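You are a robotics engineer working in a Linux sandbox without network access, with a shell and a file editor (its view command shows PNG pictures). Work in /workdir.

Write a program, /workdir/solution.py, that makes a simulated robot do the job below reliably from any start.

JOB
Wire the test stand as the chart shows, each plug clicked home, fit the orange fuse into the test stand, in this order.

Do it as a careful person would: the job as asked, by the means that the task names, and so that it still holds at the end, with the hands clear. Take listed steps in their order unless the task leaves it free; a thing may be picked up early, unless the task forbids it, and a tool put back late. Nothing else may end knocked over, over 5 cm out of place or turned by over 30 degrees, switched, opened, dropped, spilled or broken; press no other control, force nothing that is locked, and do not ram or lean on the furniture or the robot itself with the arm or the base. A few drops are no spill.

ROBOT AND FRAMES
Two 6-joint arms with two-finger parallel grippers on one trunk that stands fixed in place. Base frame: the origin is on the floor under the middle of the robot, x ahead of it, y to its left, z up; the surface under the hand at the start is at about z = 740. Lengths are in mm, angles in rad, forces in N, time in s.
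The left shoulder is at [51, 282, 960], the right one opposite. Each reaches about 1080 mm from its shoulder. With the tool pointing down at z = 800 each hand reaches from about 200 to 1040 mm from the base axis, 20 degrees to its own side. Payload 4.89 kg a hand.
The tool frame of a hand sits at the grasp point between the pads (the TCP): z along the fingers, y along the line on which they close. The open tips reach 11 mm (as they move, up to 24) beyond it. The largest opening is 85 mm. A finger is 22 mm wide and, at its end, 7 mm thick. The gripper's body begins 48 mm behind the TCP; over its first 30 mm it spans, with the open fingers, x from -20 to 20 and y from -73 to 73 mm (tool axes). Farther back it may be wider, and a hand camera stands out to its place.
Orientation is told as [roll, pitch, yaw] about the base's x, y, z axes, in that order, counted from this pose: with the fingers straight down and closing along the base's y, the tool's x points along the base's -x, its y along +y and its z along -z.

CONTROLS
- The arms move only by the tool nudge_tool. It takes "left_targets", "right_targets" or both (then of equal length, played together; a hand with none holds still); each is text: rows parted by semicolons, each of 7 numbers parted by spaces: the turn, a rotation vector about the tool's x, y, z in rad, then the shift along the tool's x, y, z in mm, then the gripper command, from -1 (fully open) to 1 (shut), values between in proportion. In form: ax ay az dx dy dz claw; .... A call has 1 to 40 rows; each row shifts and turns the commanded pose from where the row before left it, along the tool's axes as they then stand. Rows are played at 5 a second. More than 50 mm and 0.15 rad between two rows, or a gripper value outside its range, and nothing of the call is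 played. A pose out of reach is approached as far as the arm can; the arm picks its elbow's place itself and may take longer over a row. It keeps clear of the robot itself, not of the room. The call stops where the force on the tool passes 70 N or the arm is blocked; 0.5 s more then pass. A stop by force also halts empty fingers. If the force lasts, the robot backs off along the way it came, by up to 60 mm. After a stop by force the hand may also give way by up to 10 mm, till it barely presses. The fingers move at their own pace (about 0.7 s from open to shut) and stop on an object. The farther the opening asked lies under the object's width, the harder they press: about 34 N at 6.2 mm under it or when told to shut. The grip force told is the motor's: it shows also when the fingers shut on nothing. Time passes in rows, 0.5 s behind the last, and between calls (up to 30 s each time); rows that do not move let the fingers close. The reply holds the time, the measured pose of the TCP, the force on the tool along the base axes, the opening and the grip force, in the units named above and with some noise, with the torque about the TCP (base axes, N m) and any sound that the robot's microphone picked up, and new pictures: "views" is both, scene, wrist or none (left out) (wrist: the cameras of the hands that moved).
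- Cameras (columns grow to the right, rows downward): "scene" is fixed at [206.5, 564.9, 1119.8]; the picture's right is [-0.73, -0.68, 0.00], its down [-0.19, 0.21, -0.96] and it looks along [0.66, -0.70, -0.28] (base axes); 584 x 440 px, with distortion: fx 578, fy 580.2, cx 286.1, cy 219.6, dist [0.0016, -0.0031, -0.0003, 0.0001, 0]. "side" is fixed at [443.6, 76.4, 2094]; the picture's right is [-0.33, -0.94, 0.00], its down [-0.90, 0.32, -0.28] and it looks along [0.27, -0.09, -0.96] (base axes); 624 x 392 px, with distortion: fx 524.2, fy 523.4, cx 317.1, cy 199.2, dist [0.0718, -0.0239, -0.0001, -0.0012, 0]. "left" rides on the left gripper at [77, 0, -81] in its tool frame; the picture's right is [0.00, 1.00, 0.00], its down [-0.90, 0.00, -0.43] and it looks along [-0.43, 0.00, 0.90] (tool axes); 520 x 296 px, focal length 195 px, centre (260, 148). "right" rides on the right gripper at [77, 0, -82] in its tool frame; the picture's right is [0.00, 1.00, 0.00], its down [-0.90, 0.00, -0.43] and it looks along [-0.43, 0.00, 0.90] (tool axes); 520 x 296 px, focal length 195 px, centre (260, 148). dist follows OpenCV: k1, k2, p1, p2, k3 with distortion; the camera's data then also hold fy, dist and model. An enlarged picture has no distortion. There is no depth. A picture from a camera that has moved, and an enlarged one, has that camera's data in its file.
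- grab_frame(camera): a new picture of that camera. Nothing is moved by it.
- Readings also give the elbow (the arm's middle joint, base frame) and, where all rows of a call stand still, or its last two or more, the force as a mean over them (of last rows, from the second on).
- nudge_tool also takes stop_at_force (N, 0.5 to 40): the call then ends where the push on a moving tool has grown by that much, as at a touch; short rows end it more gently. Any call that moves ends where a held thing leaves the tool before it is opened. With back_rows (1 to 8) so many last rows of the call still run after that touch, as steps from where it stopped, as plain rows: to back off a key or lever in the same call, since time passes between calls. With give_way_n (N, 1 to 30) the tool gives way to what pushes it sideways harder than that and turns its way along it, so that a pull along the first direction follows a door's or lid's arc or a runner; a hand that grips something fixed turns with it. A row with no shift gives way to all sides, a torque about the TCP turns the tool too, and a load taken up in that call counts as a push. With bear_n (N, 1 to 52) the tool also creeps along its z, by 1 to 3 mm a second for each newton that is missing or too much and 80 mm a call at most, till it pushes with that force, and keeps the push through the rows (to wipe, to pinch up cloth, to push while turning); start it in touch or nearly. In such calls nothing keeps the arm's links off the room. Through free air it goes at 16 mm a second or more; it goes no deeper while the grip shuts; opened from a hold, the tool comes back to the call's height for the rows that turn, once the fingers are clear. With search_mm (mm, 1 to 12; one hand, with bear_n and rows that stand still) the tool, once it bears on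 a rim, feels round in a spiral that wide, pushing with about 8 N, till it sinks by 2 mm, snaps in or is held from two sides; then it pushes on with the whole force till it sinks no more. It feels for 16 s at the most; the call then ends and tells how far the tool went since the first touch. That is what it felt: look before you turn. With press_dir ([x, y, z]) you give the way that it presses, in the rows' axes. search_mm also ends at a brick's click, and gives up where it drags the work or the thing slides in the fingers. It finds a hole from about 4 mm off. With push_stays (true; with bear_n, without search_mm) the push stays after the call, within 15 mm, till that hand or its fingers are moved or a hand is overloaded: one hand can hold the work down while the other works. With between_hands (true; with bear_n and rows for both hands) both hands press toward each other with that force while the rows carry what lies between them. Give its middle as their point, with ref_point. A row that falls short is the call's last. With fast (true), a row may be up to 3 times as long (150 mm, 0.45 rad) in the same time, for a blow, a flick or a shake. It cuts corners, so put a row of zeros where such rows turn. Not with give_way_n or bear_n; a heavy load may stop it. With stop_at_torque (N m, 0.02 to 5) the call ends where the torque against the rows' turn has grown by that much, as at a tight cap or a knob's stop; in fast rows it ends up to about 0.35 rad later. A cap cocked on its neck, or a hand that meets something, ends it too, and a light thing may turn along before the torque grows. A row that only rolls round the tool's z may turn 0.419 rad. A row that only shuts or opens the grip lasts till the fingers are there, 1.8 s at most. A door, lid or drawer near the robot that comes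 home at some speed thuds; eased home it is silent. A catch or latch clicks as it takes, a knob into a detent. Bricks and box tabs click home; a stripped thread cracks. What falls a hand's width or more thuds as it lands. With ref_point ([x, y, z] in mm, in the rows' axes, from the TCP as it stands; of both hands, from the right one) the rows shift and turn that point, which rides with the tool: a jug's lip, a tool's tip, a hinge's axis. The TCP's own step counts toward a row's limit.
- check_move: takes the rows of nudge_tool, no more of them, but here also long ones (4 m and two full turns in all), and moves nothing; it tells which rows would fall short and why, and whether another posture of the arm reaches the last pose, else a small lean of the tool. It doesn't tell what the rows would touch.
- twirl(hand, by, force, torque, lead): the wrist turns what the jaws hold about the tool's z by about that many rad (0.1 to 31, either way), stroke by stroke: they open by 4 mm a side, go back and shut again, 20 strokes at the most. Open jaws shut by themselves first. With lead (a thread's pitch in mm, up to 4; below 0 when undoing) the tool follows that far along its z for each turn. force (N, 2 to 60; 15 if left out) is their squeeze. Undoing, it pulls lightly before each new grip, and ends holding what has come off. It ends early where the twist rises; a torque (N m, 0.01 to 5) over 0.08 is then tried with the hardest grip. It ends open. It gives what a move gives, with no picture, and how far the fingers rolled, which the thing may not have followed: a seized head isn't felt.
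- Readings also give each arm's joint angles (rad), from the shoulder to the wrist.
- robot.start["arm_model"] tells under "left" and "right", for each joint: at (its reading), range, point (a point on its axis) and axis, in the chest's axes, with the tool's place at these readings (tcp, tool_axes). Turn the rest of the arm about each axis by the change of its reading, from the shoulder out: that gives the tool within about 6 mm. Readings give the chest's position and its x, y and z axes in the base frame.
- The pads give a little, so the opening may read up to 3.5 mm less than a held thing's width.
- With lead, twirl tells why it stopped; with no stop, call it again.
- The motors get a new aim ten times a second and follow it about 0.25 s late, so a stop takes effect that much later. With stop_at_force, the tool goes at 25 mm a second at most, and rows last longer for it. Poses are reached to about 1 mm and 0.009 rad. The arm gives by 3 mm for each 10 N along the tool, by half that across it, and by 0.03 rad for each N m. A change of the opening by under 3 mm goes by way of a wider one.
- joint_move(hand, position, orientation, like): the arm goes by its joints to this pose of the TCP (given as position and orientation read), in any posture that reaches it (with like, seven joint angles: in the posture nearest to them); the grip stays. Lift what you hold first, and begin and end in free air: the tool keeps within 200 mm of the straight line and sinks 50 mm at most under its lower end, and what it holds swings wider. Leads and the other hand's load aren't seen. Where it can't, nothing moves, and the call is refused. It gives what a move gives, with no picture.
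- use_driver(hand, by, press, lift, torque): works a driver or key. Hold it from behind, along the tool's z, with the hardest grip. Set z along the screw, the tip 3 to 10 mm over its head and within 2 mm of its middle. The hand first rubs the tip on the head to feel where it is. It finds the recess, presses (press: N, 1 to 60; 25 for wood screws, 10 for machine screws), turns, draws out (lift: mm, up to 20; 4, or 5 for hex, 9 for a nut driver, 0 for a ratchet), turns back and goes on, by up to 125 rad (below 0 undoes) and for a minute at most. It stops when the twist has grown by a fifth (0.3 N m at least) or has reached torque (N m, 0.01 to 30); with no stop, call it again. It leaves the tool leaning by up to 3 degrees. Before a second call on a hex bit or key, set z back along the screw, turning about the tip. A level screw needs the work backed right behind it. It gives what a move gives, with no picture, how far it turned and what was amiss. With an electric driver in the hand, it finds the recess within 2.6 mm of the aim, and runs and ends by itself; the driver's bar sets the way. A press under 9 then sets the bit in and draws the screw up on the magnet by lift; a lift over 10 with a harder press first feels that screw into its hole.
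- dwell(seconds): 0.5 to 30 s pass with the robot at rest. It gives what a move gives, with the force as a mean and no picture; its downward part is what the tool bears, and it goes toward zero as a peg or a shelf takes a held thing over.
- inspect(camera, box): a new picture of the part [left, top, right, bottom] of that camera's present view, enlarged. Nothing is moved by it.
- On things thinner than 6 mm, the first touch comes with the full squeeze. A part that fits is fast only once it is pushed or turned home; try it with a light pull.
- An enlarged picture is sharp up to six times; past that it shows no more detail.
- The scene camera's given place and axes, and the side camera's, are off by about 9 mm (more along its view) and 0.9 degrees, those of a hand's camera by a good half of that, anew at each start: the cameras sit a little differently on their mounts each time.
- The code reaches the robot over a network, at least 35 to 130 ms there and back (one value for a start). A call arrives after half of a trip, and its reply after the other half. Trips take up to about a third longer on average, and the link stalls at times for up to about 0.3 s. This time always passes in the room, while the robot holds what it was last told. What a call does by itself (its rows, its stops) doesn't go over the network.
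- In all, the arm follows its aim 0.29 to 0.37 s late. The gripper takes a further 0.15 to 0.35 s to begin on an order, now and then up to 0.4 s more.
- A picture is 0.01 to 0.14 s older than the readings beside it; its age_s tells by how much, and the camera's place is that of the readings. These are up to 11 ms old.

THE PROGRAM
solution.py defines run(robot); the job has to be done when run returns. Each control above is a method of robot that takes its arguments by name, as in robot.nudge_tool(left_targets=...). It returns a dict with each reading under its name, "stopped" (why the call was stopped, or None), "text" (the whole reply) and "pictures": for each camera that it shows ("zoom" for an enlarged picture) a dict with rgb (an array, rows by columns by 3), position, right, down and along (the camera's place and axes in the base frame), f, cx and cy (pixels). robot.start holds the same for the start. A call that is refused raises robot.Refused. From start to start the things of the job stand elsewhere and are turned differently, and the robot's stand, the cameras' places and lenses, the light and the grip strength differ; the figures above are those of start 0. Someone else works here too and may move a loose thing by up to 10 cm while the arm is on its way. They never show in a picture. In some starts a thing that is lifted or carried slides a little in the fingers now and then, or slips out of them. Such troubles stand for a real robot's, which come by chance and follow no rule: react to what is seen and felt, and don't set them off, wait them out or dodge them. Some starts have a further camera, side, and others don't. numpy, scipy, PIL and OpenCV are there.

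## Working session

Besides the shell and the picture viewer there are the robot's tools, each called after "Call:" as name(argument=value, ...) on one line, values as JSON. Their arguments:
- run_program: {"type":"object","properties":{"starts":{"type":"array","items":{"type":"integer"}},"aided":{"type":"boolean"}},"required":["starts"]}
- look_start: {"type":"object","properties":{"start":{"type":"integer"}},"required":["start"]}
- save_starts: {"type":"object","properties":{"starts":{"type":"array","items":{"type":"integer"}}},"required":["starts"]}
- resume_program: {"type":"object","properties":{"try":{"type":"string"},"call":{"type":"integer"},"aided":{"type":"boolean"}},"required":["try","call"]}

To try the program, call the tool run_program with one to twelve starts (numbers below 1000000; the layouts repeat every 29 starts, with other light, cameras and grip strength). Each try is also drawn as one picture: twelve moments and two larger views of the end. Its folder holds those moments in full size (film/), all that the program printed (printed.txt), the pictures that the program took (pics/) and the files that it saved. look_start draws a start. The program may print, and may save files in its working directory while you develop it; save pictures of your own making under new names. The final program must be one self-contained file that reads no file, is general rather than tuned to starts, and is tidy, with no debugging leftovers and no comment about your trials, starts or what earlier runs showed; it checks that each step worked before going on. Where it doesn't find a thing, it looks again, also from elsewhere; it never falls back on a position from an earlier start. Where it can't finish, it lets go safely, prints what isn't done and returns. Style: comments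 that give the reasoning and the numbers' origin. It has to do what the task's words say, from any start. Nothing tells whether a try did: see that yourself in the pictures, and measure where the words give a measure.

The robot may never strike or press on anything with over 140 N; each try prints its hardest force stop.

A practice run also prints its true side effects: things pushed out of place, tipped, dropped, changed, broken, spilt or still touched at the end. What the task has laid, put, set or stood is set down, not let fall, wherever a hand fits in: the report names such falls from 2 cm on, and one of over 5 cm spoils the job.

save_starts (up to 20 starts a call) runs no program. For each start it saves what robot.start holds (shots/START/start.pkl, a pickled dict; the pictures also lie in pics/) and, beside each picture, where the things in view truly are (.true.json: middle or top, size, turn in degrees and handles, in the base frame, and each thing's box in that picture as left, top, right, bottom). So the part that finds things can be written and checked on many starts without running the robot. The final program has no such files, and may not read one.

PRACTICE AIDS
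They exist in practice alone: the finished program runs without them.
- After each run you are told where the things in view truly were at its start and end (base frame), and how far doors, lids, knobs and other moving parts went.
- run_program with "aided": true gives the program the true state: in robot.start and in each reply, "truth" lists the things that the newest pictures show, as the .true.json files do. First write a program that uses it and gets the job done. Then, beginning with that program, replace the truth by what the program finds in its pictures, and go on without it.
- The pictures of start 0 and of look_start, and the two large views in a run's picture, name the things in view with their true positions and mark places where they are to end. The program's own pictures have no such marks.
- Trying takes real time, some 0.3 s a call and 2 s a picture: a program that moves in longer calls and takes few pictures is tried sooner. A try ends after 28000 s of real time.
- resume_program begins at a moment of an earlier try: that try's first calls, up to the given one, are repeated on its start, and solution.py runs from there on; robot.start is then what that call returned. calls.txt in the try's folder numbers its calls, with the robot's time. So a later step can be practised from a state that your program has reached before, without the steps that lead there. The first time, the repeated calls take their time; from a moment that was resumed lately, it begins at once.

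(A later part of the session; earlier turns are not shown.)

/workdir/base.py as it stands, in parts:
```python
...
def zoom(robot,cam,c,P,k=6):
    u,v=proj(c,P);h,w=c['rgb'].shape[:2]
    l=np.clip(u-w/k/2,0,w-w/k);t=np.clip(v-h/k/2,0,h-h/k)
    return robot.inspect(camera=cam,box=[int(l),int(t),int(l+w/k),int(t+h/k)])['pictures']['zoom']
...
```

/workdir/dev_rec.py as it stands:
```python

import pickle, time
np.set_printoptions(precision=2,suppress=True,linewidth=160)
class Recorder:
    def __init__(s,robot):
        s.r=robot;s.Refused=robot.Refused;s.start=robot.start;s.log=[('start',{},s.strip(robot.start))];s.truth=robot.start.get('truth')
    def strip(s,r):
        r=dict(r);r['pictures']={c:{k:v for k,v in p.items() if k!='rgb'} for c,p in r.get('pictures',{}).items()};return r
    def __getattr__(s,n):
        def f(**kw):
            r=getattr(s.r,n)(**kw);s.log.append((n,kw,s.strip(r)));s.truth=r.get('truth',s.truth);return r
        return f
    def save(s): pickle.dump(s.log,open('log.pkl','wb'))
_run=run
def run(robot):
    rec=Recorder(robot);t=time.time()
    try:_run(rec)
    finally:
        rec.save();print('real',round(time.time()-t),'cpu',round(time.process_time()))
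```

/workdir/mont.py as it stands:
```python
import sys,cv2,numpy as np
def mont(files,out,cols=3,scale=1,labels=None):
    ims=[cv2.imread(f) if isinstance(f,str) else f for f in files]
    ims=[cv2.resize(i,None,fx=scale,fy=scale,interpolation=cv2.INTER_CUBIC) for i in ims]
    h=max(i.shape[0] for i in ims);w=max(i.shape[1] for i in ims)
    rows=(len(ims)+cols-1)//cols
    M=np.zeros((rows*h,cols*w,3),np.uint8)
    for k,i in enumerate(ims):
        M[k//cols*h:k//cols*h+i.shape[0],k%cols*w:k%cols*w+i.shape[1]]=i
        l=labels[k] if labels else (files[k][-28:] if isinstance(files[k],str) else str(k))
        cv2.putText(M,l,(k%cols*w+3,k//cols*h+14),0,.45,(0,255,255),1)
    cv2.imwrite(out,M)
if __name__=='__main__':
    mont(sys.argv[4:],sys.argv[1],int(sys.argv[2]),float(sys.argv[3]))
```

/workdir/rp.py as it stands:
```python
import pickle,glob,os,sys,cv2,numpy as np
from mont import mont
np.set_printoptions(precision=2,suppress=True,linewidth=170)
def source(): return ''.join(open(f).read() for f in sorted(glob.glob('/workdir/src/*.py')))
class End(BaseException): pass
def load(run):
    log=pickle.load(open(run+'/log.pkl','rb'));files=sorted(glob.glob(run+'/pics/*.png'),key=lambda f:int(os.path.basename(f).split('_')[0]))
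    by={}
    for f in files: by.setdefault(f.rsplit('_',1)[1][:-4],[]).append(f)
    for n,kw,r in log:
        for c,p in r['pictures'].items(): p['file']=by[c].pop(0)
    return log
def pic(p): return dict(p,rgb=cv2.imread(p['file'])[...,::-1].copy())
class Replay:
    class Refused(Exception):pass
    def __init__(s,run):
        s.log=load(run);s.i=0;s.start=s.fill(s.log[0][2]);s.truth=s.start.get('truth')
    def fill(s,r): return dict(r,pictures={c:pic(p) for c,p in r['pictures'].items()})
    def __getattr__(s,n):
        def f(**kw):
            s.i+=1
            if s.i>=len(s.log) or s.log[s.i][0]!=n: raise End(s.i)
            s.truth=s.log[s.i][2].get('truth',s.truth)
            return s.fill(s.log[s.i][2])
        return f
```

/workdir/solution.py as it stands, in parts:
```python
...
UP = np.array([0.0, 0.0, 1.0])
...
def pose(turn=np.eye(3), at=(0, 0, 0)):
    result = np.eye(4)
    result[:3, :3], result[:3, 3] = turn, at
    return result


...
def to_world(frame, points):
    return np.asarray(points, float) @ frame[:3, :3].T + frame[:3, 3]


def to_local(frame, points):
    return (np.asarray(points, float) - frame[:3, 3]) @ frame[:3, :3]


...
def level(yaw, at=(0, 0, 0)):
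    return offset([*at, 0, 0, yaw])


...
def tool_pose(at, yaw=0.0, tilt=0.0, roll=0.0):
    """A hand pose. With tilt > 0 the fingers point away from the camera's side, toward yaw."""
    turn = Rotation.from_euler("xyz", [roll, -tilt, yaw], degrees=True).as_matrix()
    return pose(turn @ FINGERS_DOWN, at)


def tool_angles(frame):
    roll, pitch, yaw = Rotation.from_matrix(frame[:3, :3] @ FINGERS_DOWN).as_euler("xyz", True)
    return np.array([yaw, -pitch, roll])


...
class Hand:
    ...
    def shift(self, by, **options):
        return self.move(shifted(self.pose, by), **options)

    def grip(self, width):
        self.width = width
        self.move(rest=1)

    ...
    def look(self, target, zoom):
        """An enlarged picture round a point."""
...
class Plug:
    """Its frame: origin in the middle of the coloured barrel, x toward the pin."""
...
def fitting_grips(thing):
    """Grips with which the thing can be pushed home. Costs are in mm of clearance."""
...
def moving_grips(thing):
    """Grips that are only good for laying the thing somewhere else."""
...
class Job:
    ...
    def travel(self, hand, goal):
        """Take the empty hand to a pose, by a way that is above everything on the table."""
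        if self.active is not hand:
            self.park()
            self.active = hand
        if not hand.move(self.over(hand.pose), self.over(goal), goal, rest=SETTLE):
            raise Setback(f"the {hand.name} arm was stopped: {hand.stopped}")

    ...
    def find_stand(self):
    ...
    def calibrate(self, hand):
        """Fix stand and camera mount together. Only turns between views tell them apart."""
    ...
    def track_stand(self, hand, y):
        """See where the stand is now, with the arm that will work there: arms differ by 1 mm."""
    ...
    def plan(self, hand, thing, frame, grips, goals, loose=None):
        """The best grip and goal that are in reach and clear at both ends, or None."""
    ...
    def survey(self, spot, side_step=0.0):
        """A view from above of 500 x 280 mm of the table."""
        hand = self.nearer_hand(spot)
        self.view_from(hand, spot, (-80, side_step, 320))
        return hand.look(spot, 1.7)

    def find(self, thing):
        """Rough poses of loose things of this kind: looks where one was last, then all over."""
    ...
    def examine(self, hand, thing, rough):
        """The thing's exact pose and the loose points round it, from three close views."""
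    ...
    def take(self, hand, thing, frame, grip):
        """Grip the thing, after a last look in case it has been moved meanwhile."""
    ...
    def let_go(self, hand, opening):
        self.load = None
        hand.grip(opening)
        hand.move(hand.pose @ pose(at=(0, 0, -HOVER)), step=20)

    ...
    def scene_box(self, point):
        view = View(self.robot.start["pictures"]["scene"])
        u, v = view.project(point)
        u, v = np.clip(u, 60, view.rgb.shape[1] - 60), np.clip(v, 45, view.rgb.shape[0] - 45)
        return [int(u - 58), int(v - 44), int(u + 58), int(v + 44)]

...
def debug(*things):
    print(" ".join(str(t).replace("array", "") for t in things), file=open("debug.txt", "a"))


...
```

View /workdir/v/m.png

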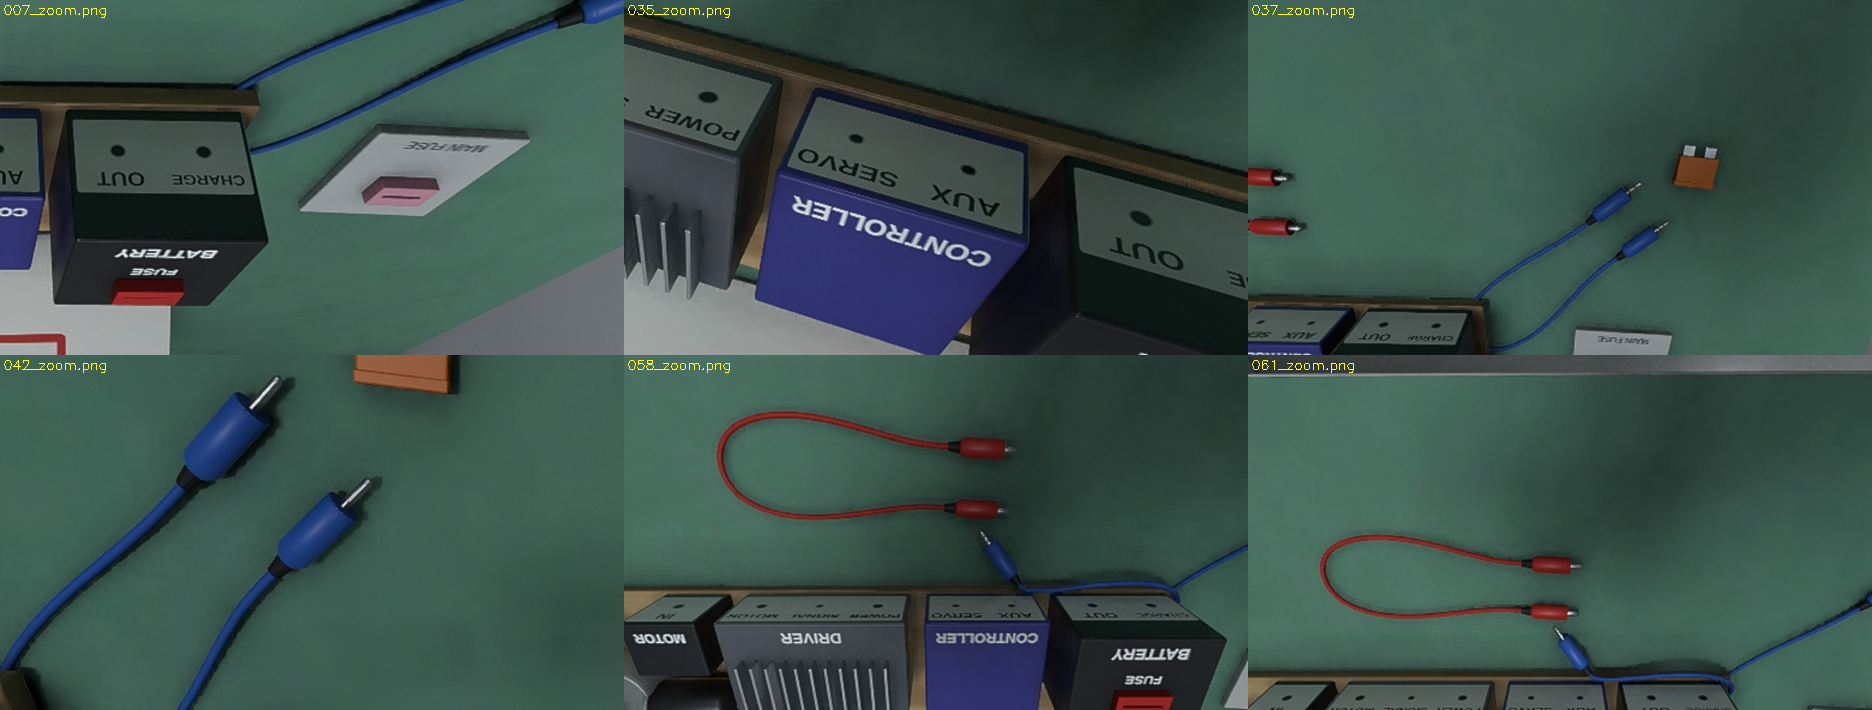

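```bash
cd /workdir && python3 - <<'E'
from rp import *
import json
exec(source())
for i in range(29):
    T={}
    for f in glob.glob(f'shots/{i}/pics/*.true.json'):
        j=json.load(open(f))
        for t in (j if isinstance(j,list) else j['things']): T[(t['name'],tuple(t['centre']))]=t
    T=list(T.values());st=[t for t in T if t['name']=='test stand'][0]
    S=level(st['yaw']+90,(*st['centre'][:2],740))@pose(at=(-61,0,0));o=''
    for t in T:
        if 'lead' in t['name']:
            c=to_local(S,t['corners'])
            if c[:,0].max()>-14: o+=f" {t['name'][:4]} {c[c[:,0].argmax()].round()} top {t['top_z']}"
    if o or i==0: print(i,o,st.get('tilt'),st['foot_top_z'],st['size'])
E
cat > e2.py <<'E'

def do(self):
    self.find_stand();h=self.left;self.calibrate(h)
    c=to_world(self.stand,(10,225,4))
    b=self.scene_box(c);self.robot.inspect(camera='scene',box=[b[0]+20,b[1]+15,b[2]-20,b[3]-15])
    for yaw in (0,-45,-80):
        tool=tool_pose(c+to_world(level(yaw),(-60,0,55)),yaw,48)
        self.travel(h,tool);h.look(c,4);h.look(c,8)
    plug=Plug('blue','SERVO');found=self.find(plug);rough=min(found,key=lambda f:f[0,3])
    frame,loose=self.examine(h,plug,rough);p=self.plan(h,plug,frame,fitting_grips(plug),[frame],loose)
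    self.take(h,plug,frame,p.grip);h.shift(UP*6);d=frame[:3,0]
    for k in range(30):
        ok=h.shift(d*4,step=2,stop_at_force=8,rest=2);debug(k,h.pose[:3,3],h.force,ok,h.opening)
        if np.linalg.norm(h.force)>11:break
    self.let_go(h,26);self.survey(frame[:3,3]);self.track_stand(h,150)
Job.do=do
E
cat src/*.py e2.py dev_rec.py > solution.py
```

```text
0  yell [   1. -340.    2.] top 746.0 0 [740.0, 840.0] [470.0, 124.0, 100.0]
1  red  [  8. -77.   2.] top 746.0 yell [  -3. -432.    2.] top 746.0 0 [740.0, 841.0] [470.0, 124.0, 100.0]
3  blue [ -1. 154.   2.] top 746.0 yell [  15. -311.    2.] top 746.0 0 [740.0, 840.0] [470.0, 124.0, 100.0]
4  blue [ -7. 219.   2.] top 746.0 0 [740.0, 840.0] [470.0, 124.0, 100.0]
5  yell [  -3. -361.    2.] top 746.0 0 [740.0, 840.0] [470.0, 124.0, 100.0]
6  red  [   3. -175.    2.] top 746.0 yell [   0. -378.    2.] top 746.0 0 [740.0, 841.0] [470.0, 124.0, 100.0]
7  yell [  -3. -364.    2.] top 746.0 0 [740.0, 840.0] [470.0, 124.0, 100.0]
9  blue [ 16. 225.   2.] top 748.0 0 [740.0, 840.0] [470.0, 124.0, 100.0]
10  blue [ -8. 261.   2.] top 746.0 0 [740.0, 840.0] [470.0, 124.0, 100.0]
11  blue [ -2. 118.   2.] top 746.0 yell [  16. -367.    2.] top 746.0 0 [740.0, 840.0] [470.0, 124.0, 100.0]
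15  yell [  45. -358.    2.] top 746.0 0 [740.0, 840.0] [470.0, 124.0, 100.0]
16  blue [ 53. 237.   2.] top 746.0 0 [740.0, 841.0] [470.0, 124.0, 100.0]
18  blue [-13. 140.   5.] top 746.0 0 [740.0, 840.0] [470.0, 124.0, 100.0]
19  red  [ 20. -24.   2.] top 746.0 0 [740.0, 841.0] [470.0, 124.0, 100.0]
23  yell [  28. -317.    2.] top 746.0 0 [740.0, 840.0] [470.0, 124.0, 100.0]
24  blue [ -9. 215.   2.] top 746.0 0 [740.0, 840.0] [470.0, 124.0, 100.0]
25  red  [ -6. -23.   2.] top 746.0 0 [740.0, 840.0] [470.0, 124.0, 100.0]
26  blue [ -5. 163.   2.] top 746.0 0 [740.0, 840.0] [470.0, 124.0, 100.0]
27  red  [ -14. -251.    2.] top 746.0 0 [740.0, 840.0] [470.0, 124.0, 100.0]
```

Call:
run_program(starts=[16], aided=true)

```text
start 16: the program ran to its end; ended at 83 s after 49 calls; force stops 0; side effects: none; picture: runs/011_start16/film.png
truly, at the start (base frame, mm): red patch lead middle [737.0, -130.0, 743.0]; red patch plug middle [723.0, -22.0, 746.0], turned 172.0 degrees; red patch plug middle [763.0, -24.0, 746.0], turned 1.0 degrees; blue patch lead middle [831.0, 178.0, 743.0]; blue patch plug middle [745.0, 248.0, 746.0], turned -141.0 degrees; blue patch plug middle [776.0, 273.0, 746.0], turned -146.0 degrees; yellow patch lead middle [765.0, -441.0, 743.0]; yellow patch plug middle [739.0, -335.0, 746.0], turned 161.0 degrees; yellow patch plug middle [779.0, -333.0, 746.0], turned 175.0 degrees; test stand middle [889.0, -97.0, 790.0], turned -92.0 degrees; orange fuse middle [717.0, 309.0, 745.0], turned 84.0 degrees
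truly, at the end (base frame, mm): red patch lead middle [737.0, -130.0, 743.0]; red patch plug middle [723.0, -22.0, 746.0], turned 172.0 degrees; red patch plug middle [763.0, -24.0, 746.0], turned 1.0 degrees; blue patch lead middle [832.0, 179.0, 743.0]; blue patch plug middle [745.0, 249.0, 747.0], turned -139.0 degrees; blue patch plug middle [776.0, 273.0, 747.0], turned -143.0 degrees; yellow patch lead middle [765.0, -441.0, 743.0]; yellow patch plug middle [739.0, -335.0, 746.0], turned 161.0 degrees; yellow patch plug middle [779.0, -333.0, 746.0], turned 175.0 degrees; test stand middle [889.0, -97.0, 790.0], turned -92.0 degrees; orange fuse middle [717.0, 309.0, 745.0], turned 84.0 degrees; fuse board middle [906.0, 262.0, 748.0], turned -94.0 degrees; wiring chart middle [1076.0, -70.0, 873.0], turned -88.0 degrees
real 118 cpu 6
```

```bash
cd /workdir && cut -c1-200 runs/011_start16/debug.txt;  cd runs/011_start16/pics; python3 /workdir/mont.py /workdir/v/m.png 3 1.2 $(ls *zoom.png | sed -n '9p;10p;11p;12p;13p;15p')
```

```text
examine blue plug (([-92.2, 340.9,   6.5]), ([130.5,   0. ,  -0. ])) 0.92 [-1.3  0.2  0.6]
hover (([-91.8, 340.2,   6.5]), ([131.2,   0. ,  -0. ])) 0.77
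down [ 1.51 -0.7  -1.14] None [-0.2 -0.1  0.4]
grip 12.8 [-0.4 -0.2 -0.6]
hold grip 12.8 [ 0.6 -0.1  0.6]
0 [748.2 242.6 772.4] [ 4.  -4.9 -0.5] True 12.8
1 [746.9 244.1 774.7] [ 6.9 -9.1 -1.6] True 12.8
track left 5 [0.22 0.04 0.02]
```

View /workdir/v/m.png

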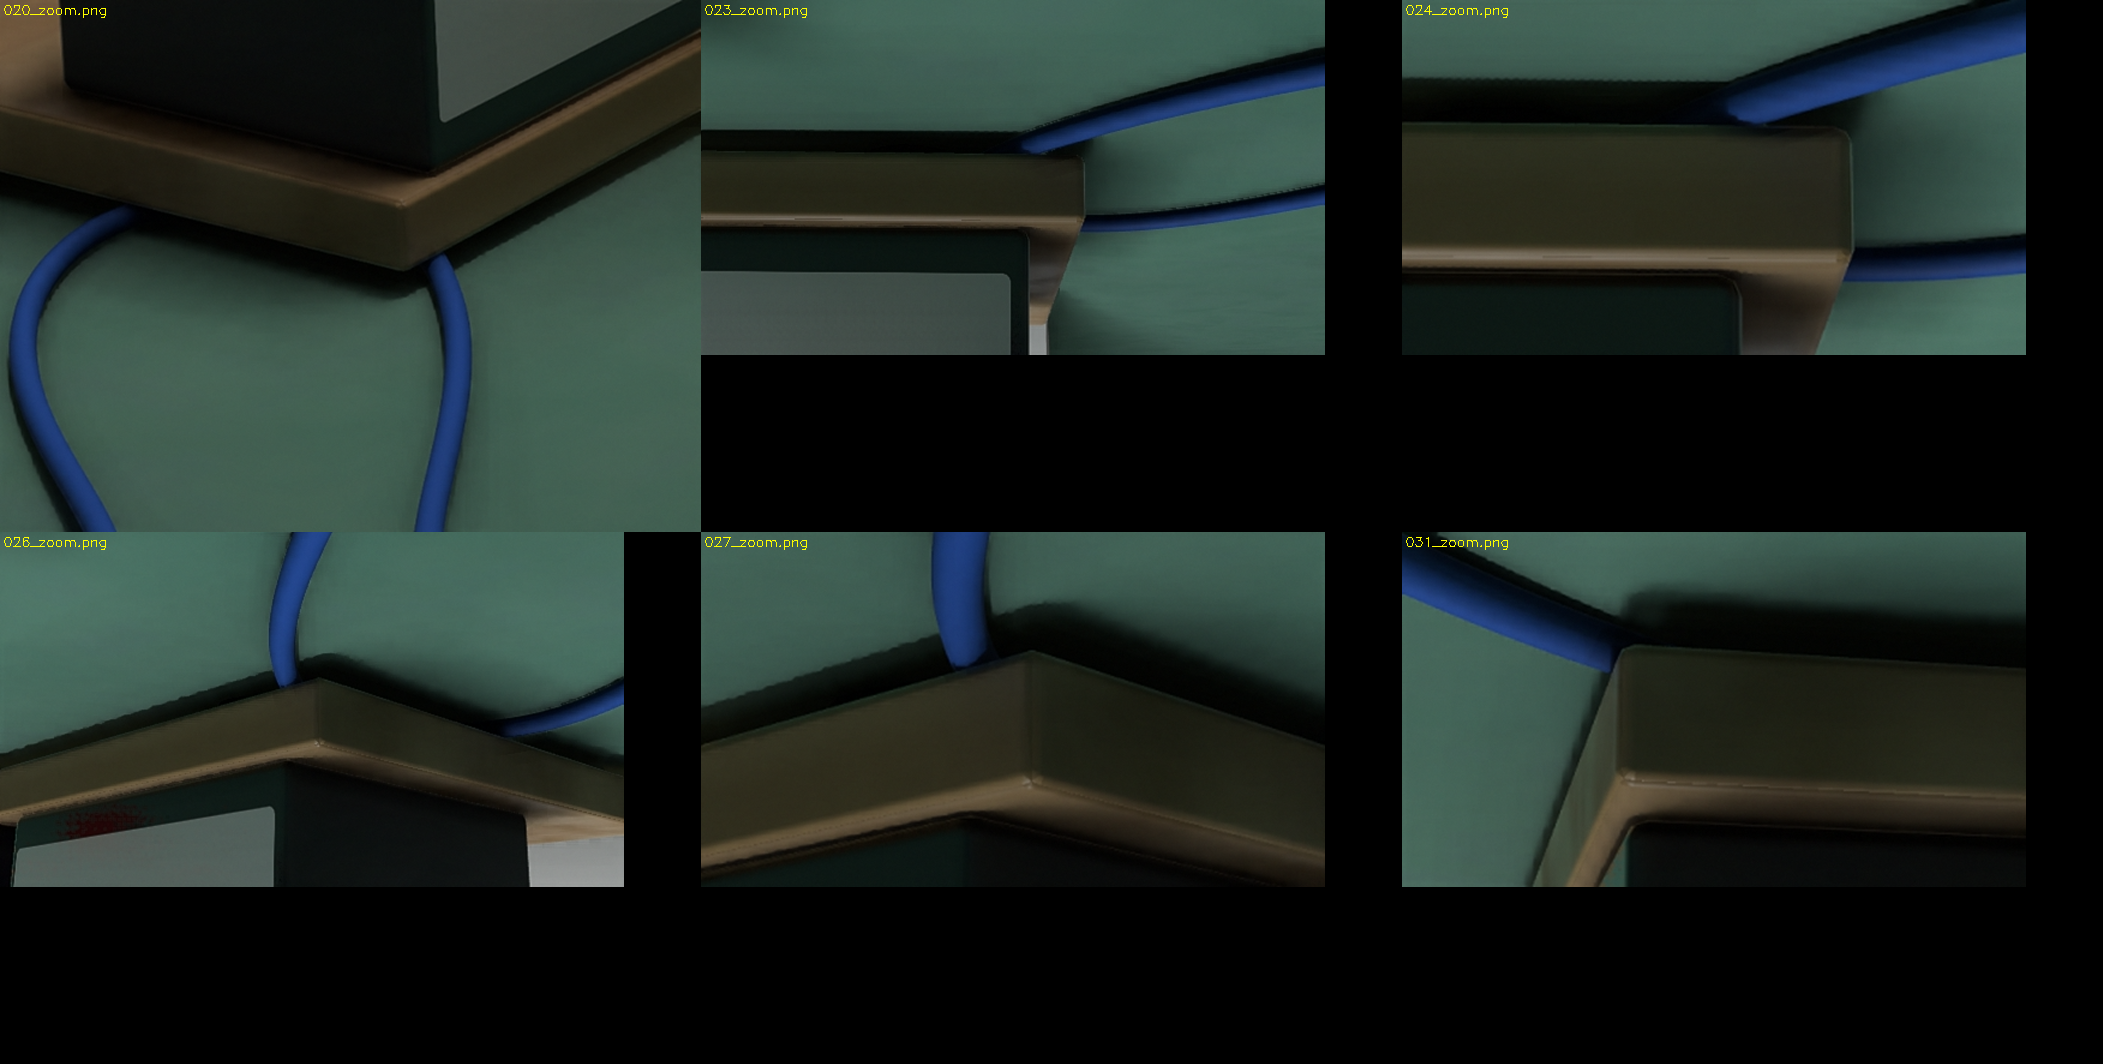

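```bash
cd /workdir && cat > e2.py <<'E'

def do(self):
    self.find_stand()
    leads=[t for t in self.robot.start['truth'] if 'lead' in t['name'] and not t['name'].startswith('y')]
    lead=max(leads,key=lambda t:to_local(self.stand,t['corners'])[:,0].max());col=lead['name'].split()[0]
    h=self.left if col=='blue' else self.right
    self.calibrate(h)
    plug=Plug(col,'SERVO');self.last_seen[col]=np.array(lead['centre']);found=self.find(plug)
    for rough in sorted(found,key=lambda f:-f[0,3]):
        frame,loose=self.examine(h,plug,rough);p=self.plan(h,plug,frame,fitting_grips(plug),[frame],loose) or self.plan(h,plug,frame,moving_grips(plug),[frame],loose)
        if p:break
    debug('plan',tool_angles(p.grip.tool))
    self.take(h,plug,frame,p.grip);h.shift(UP*6)
    for k in range(45):
        f=h.force*(1,1,0);side=f*np.clip(np.linalg.norm(f)-1.5,0,2.5)/np.linalg.norm(f)*5
        if to_local(self.stand,h.pose[:3,3]+side)[0]>-30: side-=self.stand[:3,0]*max(0,side@self.stand[:3,0])
        ok=h.shift(side+UP*(10 if np.linalg.norm(h.force)<3 else 4),step=4,stop_at_force=15,rest=2);debug(k,to_local(self.stand,h.pose[:3,3]),h.force,ok,h.opening)
        if k%6==5:self.robot.inspect(camera='scene',box=[int(v) for v in np.clip(np.add(self.scene_box(h.pose[:3,3]-60*UP),[-50,-40,50,40]),0,[583,439,583,439])])
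        if np.linalg.norm(h.force)>35 or h.pose[2,3]>1020 or h.opening<5:break
    h.shift(np.array([-80,0,-(h.pose[2,3]-800)]),step=10,stop_at_force=5)
    self.let_go(h,26);self.survey(frame[:3,3]-(0,80,0));self.track_stand(h,100)
Job.do=do
E
cat src/*.py e2.py dev_rec.py > solution.py
```

```text
(no output)
```

Call:
run_program(starts=[1,6,16,19], aided=true)

```text
start 1: the program ran to its end; ended at 150 s after 95 calls; force stops 0; side effects: none; picture: runs/012_start1/film.png
truly, at the start (base frame, mm): red patch lead middle [806.0, -51.0, 743.0]; red patch plug middle [760.0, 47.0, 746.0], turned -164.0 degrees; red patch plug middle [798.0, 59.0, 746.0], turned -161.0 degrees; blue patch lead middle [796.0, 168.0, 743.0]; blue patch plug middle [768.0, 275.0, 746.0], turned 6.0 degrees; blue patch plug middle [808.0, 278.0, 746.0], turned -177.0 degrees; yellow patch lead middle [796.0, -405.0, 743.0]; yellow patch plug middle [762.0, -301.0, 746.0], turned 166.0 degrees; yellow patch plug middle [801.0, -296.0, 746.0], turned 180.0 degrees; test stand middle [896.0, -35.0, 790.0], turned -91.0 degrees; orange fuse middle [859.0, 344.0, 745.0], turned 125.0 degrees
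truly, at the end (base frame, mm): red patch lead middle [791.0, -86.0, 768.0]; red patch plug middle [800.0, -224.0, 747.0], turned 67.0 degrees; red patch plug middle [819.0, 64.0, 747.0], turned 4.0 degrees; blue patch lead middle [796.0, 168.0, 743.0]; blue patch plug middle [768.0, 275.0, 746.0], turned 6.0 degrees; blue patch plug middle [808.0, 278.0, 746.0], turned -177.0 degrees; yellow patch lead middle [796.0, -405.0, 743.0]; yellow patch plug middle [762.0, -301.0, 746.0], turned 166.0 degrees; yellow patch plug middle [801.0, -296.0, 746.0], turned 180.0 degrees; test stand middle [896.0, -35.0, 790.0], turned -91.0 degrees; orange fuse middle [859.0, 344.0, 745.0], turned 125.0 degrees; wiring chart middle [1092.0, -10.0, 873.0], turned -92.0 degrees; fuse board middle [957.0, 314.0, 748.0], turned -89.0 degrees
real 315 cpu 10

start 6: the program ran to its end; ended at 153 s after 84 calls; force stops 0; side effects: none; picture: runs/012_start6/film.png
truly, at the start (base frame, mm): red patch lead middle [817.0, -199.0, 743.0]; red patch plug middle [755.0, -110.0, 746.0], turned -155.0 degrees; red patch plug middle [791.0, -93.0, 746.0], turned 26.0 degrees; blue patch lead middle [762.0, 146.0, 743.0]; blue patch plug middle [763.0, 257.0, 746.0], turned -5.0 degrees; blue patch plug middle [802.0, 250.0, 746.0], turned 167.0 degrees; yellow patch lead middle [817.0, -403.0, 743.0]; yellow patch plug middle [757.0, -312.0, 746.0], turned 25.0 degrees; yellow patch plug middle [795.0, -297.0, 746.0], turned -160.0 degrees; test stand middle [921.0, -77.0, 790.0], turned -90.0 degrees; orange fuse middle [859.0, 195.0, 745.0], turned 143.0 degrees
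truly, at the end (base frame, mm): red patch lead middle [753.0, -205.0, 756.0]; red patch plug middle [738.0, -80.0, 747.0], turned 12.0 degrees; red patch plug middle [691.0, -183.0, 752.0], turned -61.0 degrees; blue patch lead middle [762.0, 146.0, 743.0]; blue patch plug middle [763.0, 257.0, 746.0], turned -5.0 degrees; blue patch plug middle [802.0, 250.0, 746.0], turned 167.0 degrees; yellow patch lead middle [817.0, -403.0, 743.0]; yellow patch plug middle [757.0, -312.0, 746.0], turned 25.0 degrees; yellow patch plug middle [795.0, -297.0, 746.0], turned -160.0 degrees; test stand middle [922.0, -78.0, 790.0], turned -90.0 degrees; orange fuse middle [859.0, 195.0, 745.0], turned 143.0 degrees; fuse board middle [898.0, 254.0, 748.0], turned -114.0 degrees; wiring chart middle [1121.0, -43.0, 873.0], turned -87.0 degrees
real 309 cpu 6

start 16: the program crashed; ended at 141 s after 94 calls; force stops 0; side effects: none; picture: runs/012_start16/film.png
truly, at the start (base frame, mm): red patch lead middle [737.0, -130.0, 743.0]; red patch plug middle [723.0, -22.0, 746.0], turned 172.0 degrees; red patch plug middle [763.0, -24.0, 746.0], turned 1.0 degrees; blue patch lead middle [831.0, 178.0, 743.0]; blue patch plug middle [745.0, 248.0, 746.0], turned -141.0 degrees; blue patch plug middle [776.0, 273.0, 746.0], turned -146.0 degrees; yellow patch lead middle [765.0, -441.0, 743.0]; yellow patch plug middle [739.0, -335.0, 746.0], turned 161.0 degrees; yellow patch plug middle [779.0, -333.0, 746.0], turned 175.0 degrees; test stand middle [889.0, -97.0, 790.0], turned -92.0 degrees; orange fuse middle [717.0, 309.0, 745.0], turned 84.0 degrees
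truly, at the end (base frame, mm): red patch lead middle [737.0, -130.0, 743.0]; red patch plug middle [723.0, -22.0, 746.0], turned 172.0 degrees; red patch plug middle [763.0, -24.0, 746.0], turned 1.0 degrees; blue patch lead middle [808.0, 138.0, 778.0]; blue patch plug middle [739.0, 240.0, 747.0], turned 27.0 degrees; blue patch plug middle [804.0, 36.0, 759.0], turned 159.0 degrees; yellow patch lead middle [765.0, -441.0, 743.0]; yellow patch plug middle [739.0, -335.0, 746.0], turned 161.0 degrees; yellow patch plug middle [779.0, -333.0, 746.0], turned 175.0 degrees; test stand middle [880.0, -99.0, 790.0], turned -89.0 degrees; orange fuse middle [717.0, 309.0, 745.0], turned 84.0 degrees; fuse board middle [906.0, 262.0, 748.0], turned -94.0 degrees; wiring chart middle [1076.0, -70.0, 873.0], turned -88.0 degrees
real 328 cpu 7
Traceback (most recent call last):
  File "solution.py", line 1157, in run
    try:_run(rec)
        ~~~~^^^^^
  File "solution.py", line 1116, in run
    Job(robot).do()
    ~~~~~~~~~~~~~^^
  File "solution.py", line 1139, in do
    self.let_go(h,26);self.survey(frame[:3,3]-(0,80,0));self.track_stand(h,100)
                                                        ~~~~~~~~~~~~~~~~^^^^^^^
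  File "solution.py", line 759, in track_stand
    raise Setback("the stand was not where it had been")
<run_path>.Setback: the stand was not where it had been

start 19: the program ran to its end; ended at 145 s after 84 calls; force stops 0; side effects: none; picture: runs/012_start19/film.png
truly, at the start (base frame, mm): red patch lead middle [829.0, -101.0, 743.0]; red patch plug middle [772.0, -9.0, 746.0], turned -160.0 degrees; red patch plug middle [808.0, 7.0, 746.0], turned -155.0 degrees; blue patch lead middle [710.0, 104.0, 743.0]; blue patch plug middle [709.0, 215.0, 746.0], turned -4.0 degrees; blue patch plug middle [748.0, 208.0, 746.0], turned 168.0 degrees; yellow patch lead middle [776.0, -390.0, 743.0]; yellow patch plug middle [776.0, -281.0, 746.0], turned 147.0 degrees; yellow patch plug middle [816.0, -289.0, 746.0], turned 161.0 degrees; test stand middle [913.0, -131.0, 790.0], turned -88.0 degrees; orange fuse middle [717.0, -13.0, 745.0], turned 81.0 degrees
truly, at the end (base frame, mm): red patch lead middle [839.0, -95.0, 763.0]; red patch plug middle [873.0, -16.0, 817.0], turned 145.0 degrees; red patch plug middle [808.0, 7.0, 747.0], turned 25.0 degrees; blue patch lead middle [710.0, 104.0, 743.0]; blue patch plug middle [709.0, 215.0, 746.0], turned -4.0 degrees; blue patch plug middle [748.0, 208.0, 746.0], turned 168.0 degrees; yellow patch lead middle [776.0, -390.0, 743.0]; yellow patch plug middle [776.0, -281.0, 746.0], turned 147.0 degrees; yellow patch plug middle [816.0, -289.0, 746.0], turned 161.0 degrees; test stand middle [913.0, -131.0, 790.0], turned -88.0 degrees; orange fuse middle [717.0, -13.0, 745.0], turned 81.0 degrees; fuse board middle [919.0, 230.0, 748.0], turned -86.0 degrees; wiring chart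 middle [1137.0, -24.0, 873.0], turned -80.0 degrees
real 301 cpu 10
```

```bash
cd /workdir && for s in 1 6 16 19; do echo $s; grep -E '^(plan|exam|track)' runs/012_start$s/debug.txt | cut -c1-90; grep -E '^[0-9]' runs/012_start$s/debug.txt | awk 'NR>6 && NR%2==0' | tr -s ' ' | sed 's/True//; s/\.[0-9]*//g' | tr '\n' ';'; echo; done; python3 - <<'E'
from mont import *
import glob
F=[]
for s in (1,6,16,19):
    z=sorted(glob.glob(f'runs/012_start{s}/pics/*zoom.png'));sc=[f for f in z if cv2.imread(f).shape[0]>300]
    F+=[z[8]]+[cv2.resize(cv2.imread(f),(400,296)) for f in (sc[len(sc)//2],sc[-1])]+[z[-2] if s!=16 else z[-5]]
mont(F,'v/m.png',4,.8,[' ']*16)
E
```

```text
1
examine red plug (([-39.8,  93.5,   6.5]), ([109.5,   0. ,   0. ])) 0.92 [-0.2 -0.5  0.8]
examine red plug (([-77.8,  80. ,   6.5]), ([109.3,   0. ,   0. ])) 0.94 [-0.5 -1.1  0.8]
plan [ 0. 15.  0.]
track right 6 [-0.82  0.1   0.01]
7 [-77 74 111] [ 0 -1 -1]  12;9 [-74 67 126] [ 0 -0 -0]  12;11 [-69 55 140] [ 0 -1 -0]  12;13 [-65 44 154] [-0 -1 -1 ]  12;15 [-59 34 167] [ 0 -1 -0]  12;17 [-55 22 181] [ 1 -1 -2]  12;19 [-51 13 189] [ 1 -1 -4]  12;21 [-45 2 196] [ 1 -1 -5]  12;23 [-41 -5 204] [ 1 -2 -9]  12;25 [-38 -13 212] [ 0 -2 -9]  12;27 [-33 -24 221] [ 1 -1 -10]  12;29 [-31 -27 229] [ 0 -1 -12]  12;31 [-31 -27 238] [ 1 -1 -14]  12;33 [-31 -29 246] [ 0 -0 -12]  12;35 [-30 -29 253] [ 1 0 -12]  12;37 [-31 -29 262] [ 0 0 -11]  12;39 [-31 -29 270] [ 1 0 -10]  12;41 [-31 -27 279] [ 1 1 -9]  12;
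6
examine red plug (([-70. , -14. ,   6.5]), ([116.6,   0. ,   0. ])) 0.91 [0.3 0.3 0.6]
plan [0. 5. 0.]
track right 6 [ 1.18 -0.46  0.3 ]
7 [-55 -41 97] [ 1 -2 -2]  12;9 [-49 -48 109] [ 2 -4 -5 ]  12;11 [-43 -63 119] [ 1 -1 -3]  12;13 [-38 -76 128] [ 1 -1 -6]  12;15 [-32 -85 136] [ 0 -2 -7]  12;17 [-31 -91 143] [ 1 -1 -10]  12;19 [ -31 -103 151] [ 1 -2 -11]  12;21 [ -31 -107 161] [ 1 -1 -9]  12;23 [ -30 -113 167] [ 2 -2 -13]  12;25 [ -30 -120 176] [ 1 -1 -10]  12;27 [ -31 -128 187] [ 1 -0 -5]  12;29 [ -31 -127 198] [-0 0 -0]  12;31 [ -31 -127 218] [0 0 0]  12;33 [ -31 -126 237] [ 0 -0 -0]  12;35 [ -32 -126 258] [-0 -0 0]  12;37 [ -31 -127 278] [-0 0 -0]  12;
16
examine blue plug (([-62.6, 366.9,   6.5]), ([130.7,   0. ,   0. ])) 0.96 [-1.2  0.3  0.5]
plan [180.  15.   0.]
7 [-51 359 101] [-0 -0 -0]  12;9 [-51 359 121] [ 2 -3 -2]  12;11 [-45 348 135] [ 1 -1 -2]  12;13 [-39 343 143] [ 2 -2 -2]  12;15 [-33 335 157] [ 2 -1 -3]  12;17 [-34 325 166] [ 2 -2 -3]  12;19 [-33 316 172] [ 1 -2 -3]  12;21 [-32 302 180] [ 2 -2 -6]  12;23 [-33 285 188] [ 3 -2 -8]  12;25 [-32 272 193] [ 2 -2 -8]  12;27 [-32 256 202] [ 3 -2 -10]  13;29 [-33 247 209] [ 2 -0 -11]  13;31 [-32 242 219] [ 4 -1 -12]  13;33 [-32 235 228] [ 2 -0 -10]  13;35 [-32 235 237] [ 3 -0 -10]  13;37 [-33 234 244] [ 3 -0 -13]  13;39 [-31 230 254] [ 1 0 -12 ]  13;41 [-32 229 262] [ 2 0 -13]  13;43 [-31 227 268] [ 2 -0 -14]  13;
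19
examine red plug (([-39.7, 144.2,   6.5]), ([112.5,   0. ,   0. ])) 0.94 [ 0.7 -0.1  1.1]
examine red plug (([-76.7, 128.8,   6.5]), ([112.3,   0. ,  -0. ])) 0.93 [ 0.3 -1.   1.1]
plan [ 0. 15.  0.]
track right 6 [-0.45 -0.1  -0.04]
7 [-75 113 107] [ 1 -1 -1]  12;9 [-65 104 121] [ 0 -0 -0]  12;11 [-63 99 135] [ 0 -3 -2]  12;13 [-62 90 146] [ 1 -2 -3]  12;15 [-52 77 157] [ 0 -1 -1]  12;17 [-48 68 170] [ 1 -2 -5]  12;19 [-40 56 177] [ 0 -1 -4]  12;21 [-34 46 185] [ 2 -2 -7]  12;23 [-32 29 194] [ 0 -2 -8]  12;25 [-30 26 208] [ 0 -3 -7]  12;27 [-30 13 215] [ 1 -2 -9 ]  12;29 [-30 1 223] [ 1 -2 -10]  12;31 [-31 -4 230] [ 2 -3 -12]  12;33 [-30 -17 247] [-0 0 0] False 0;
```

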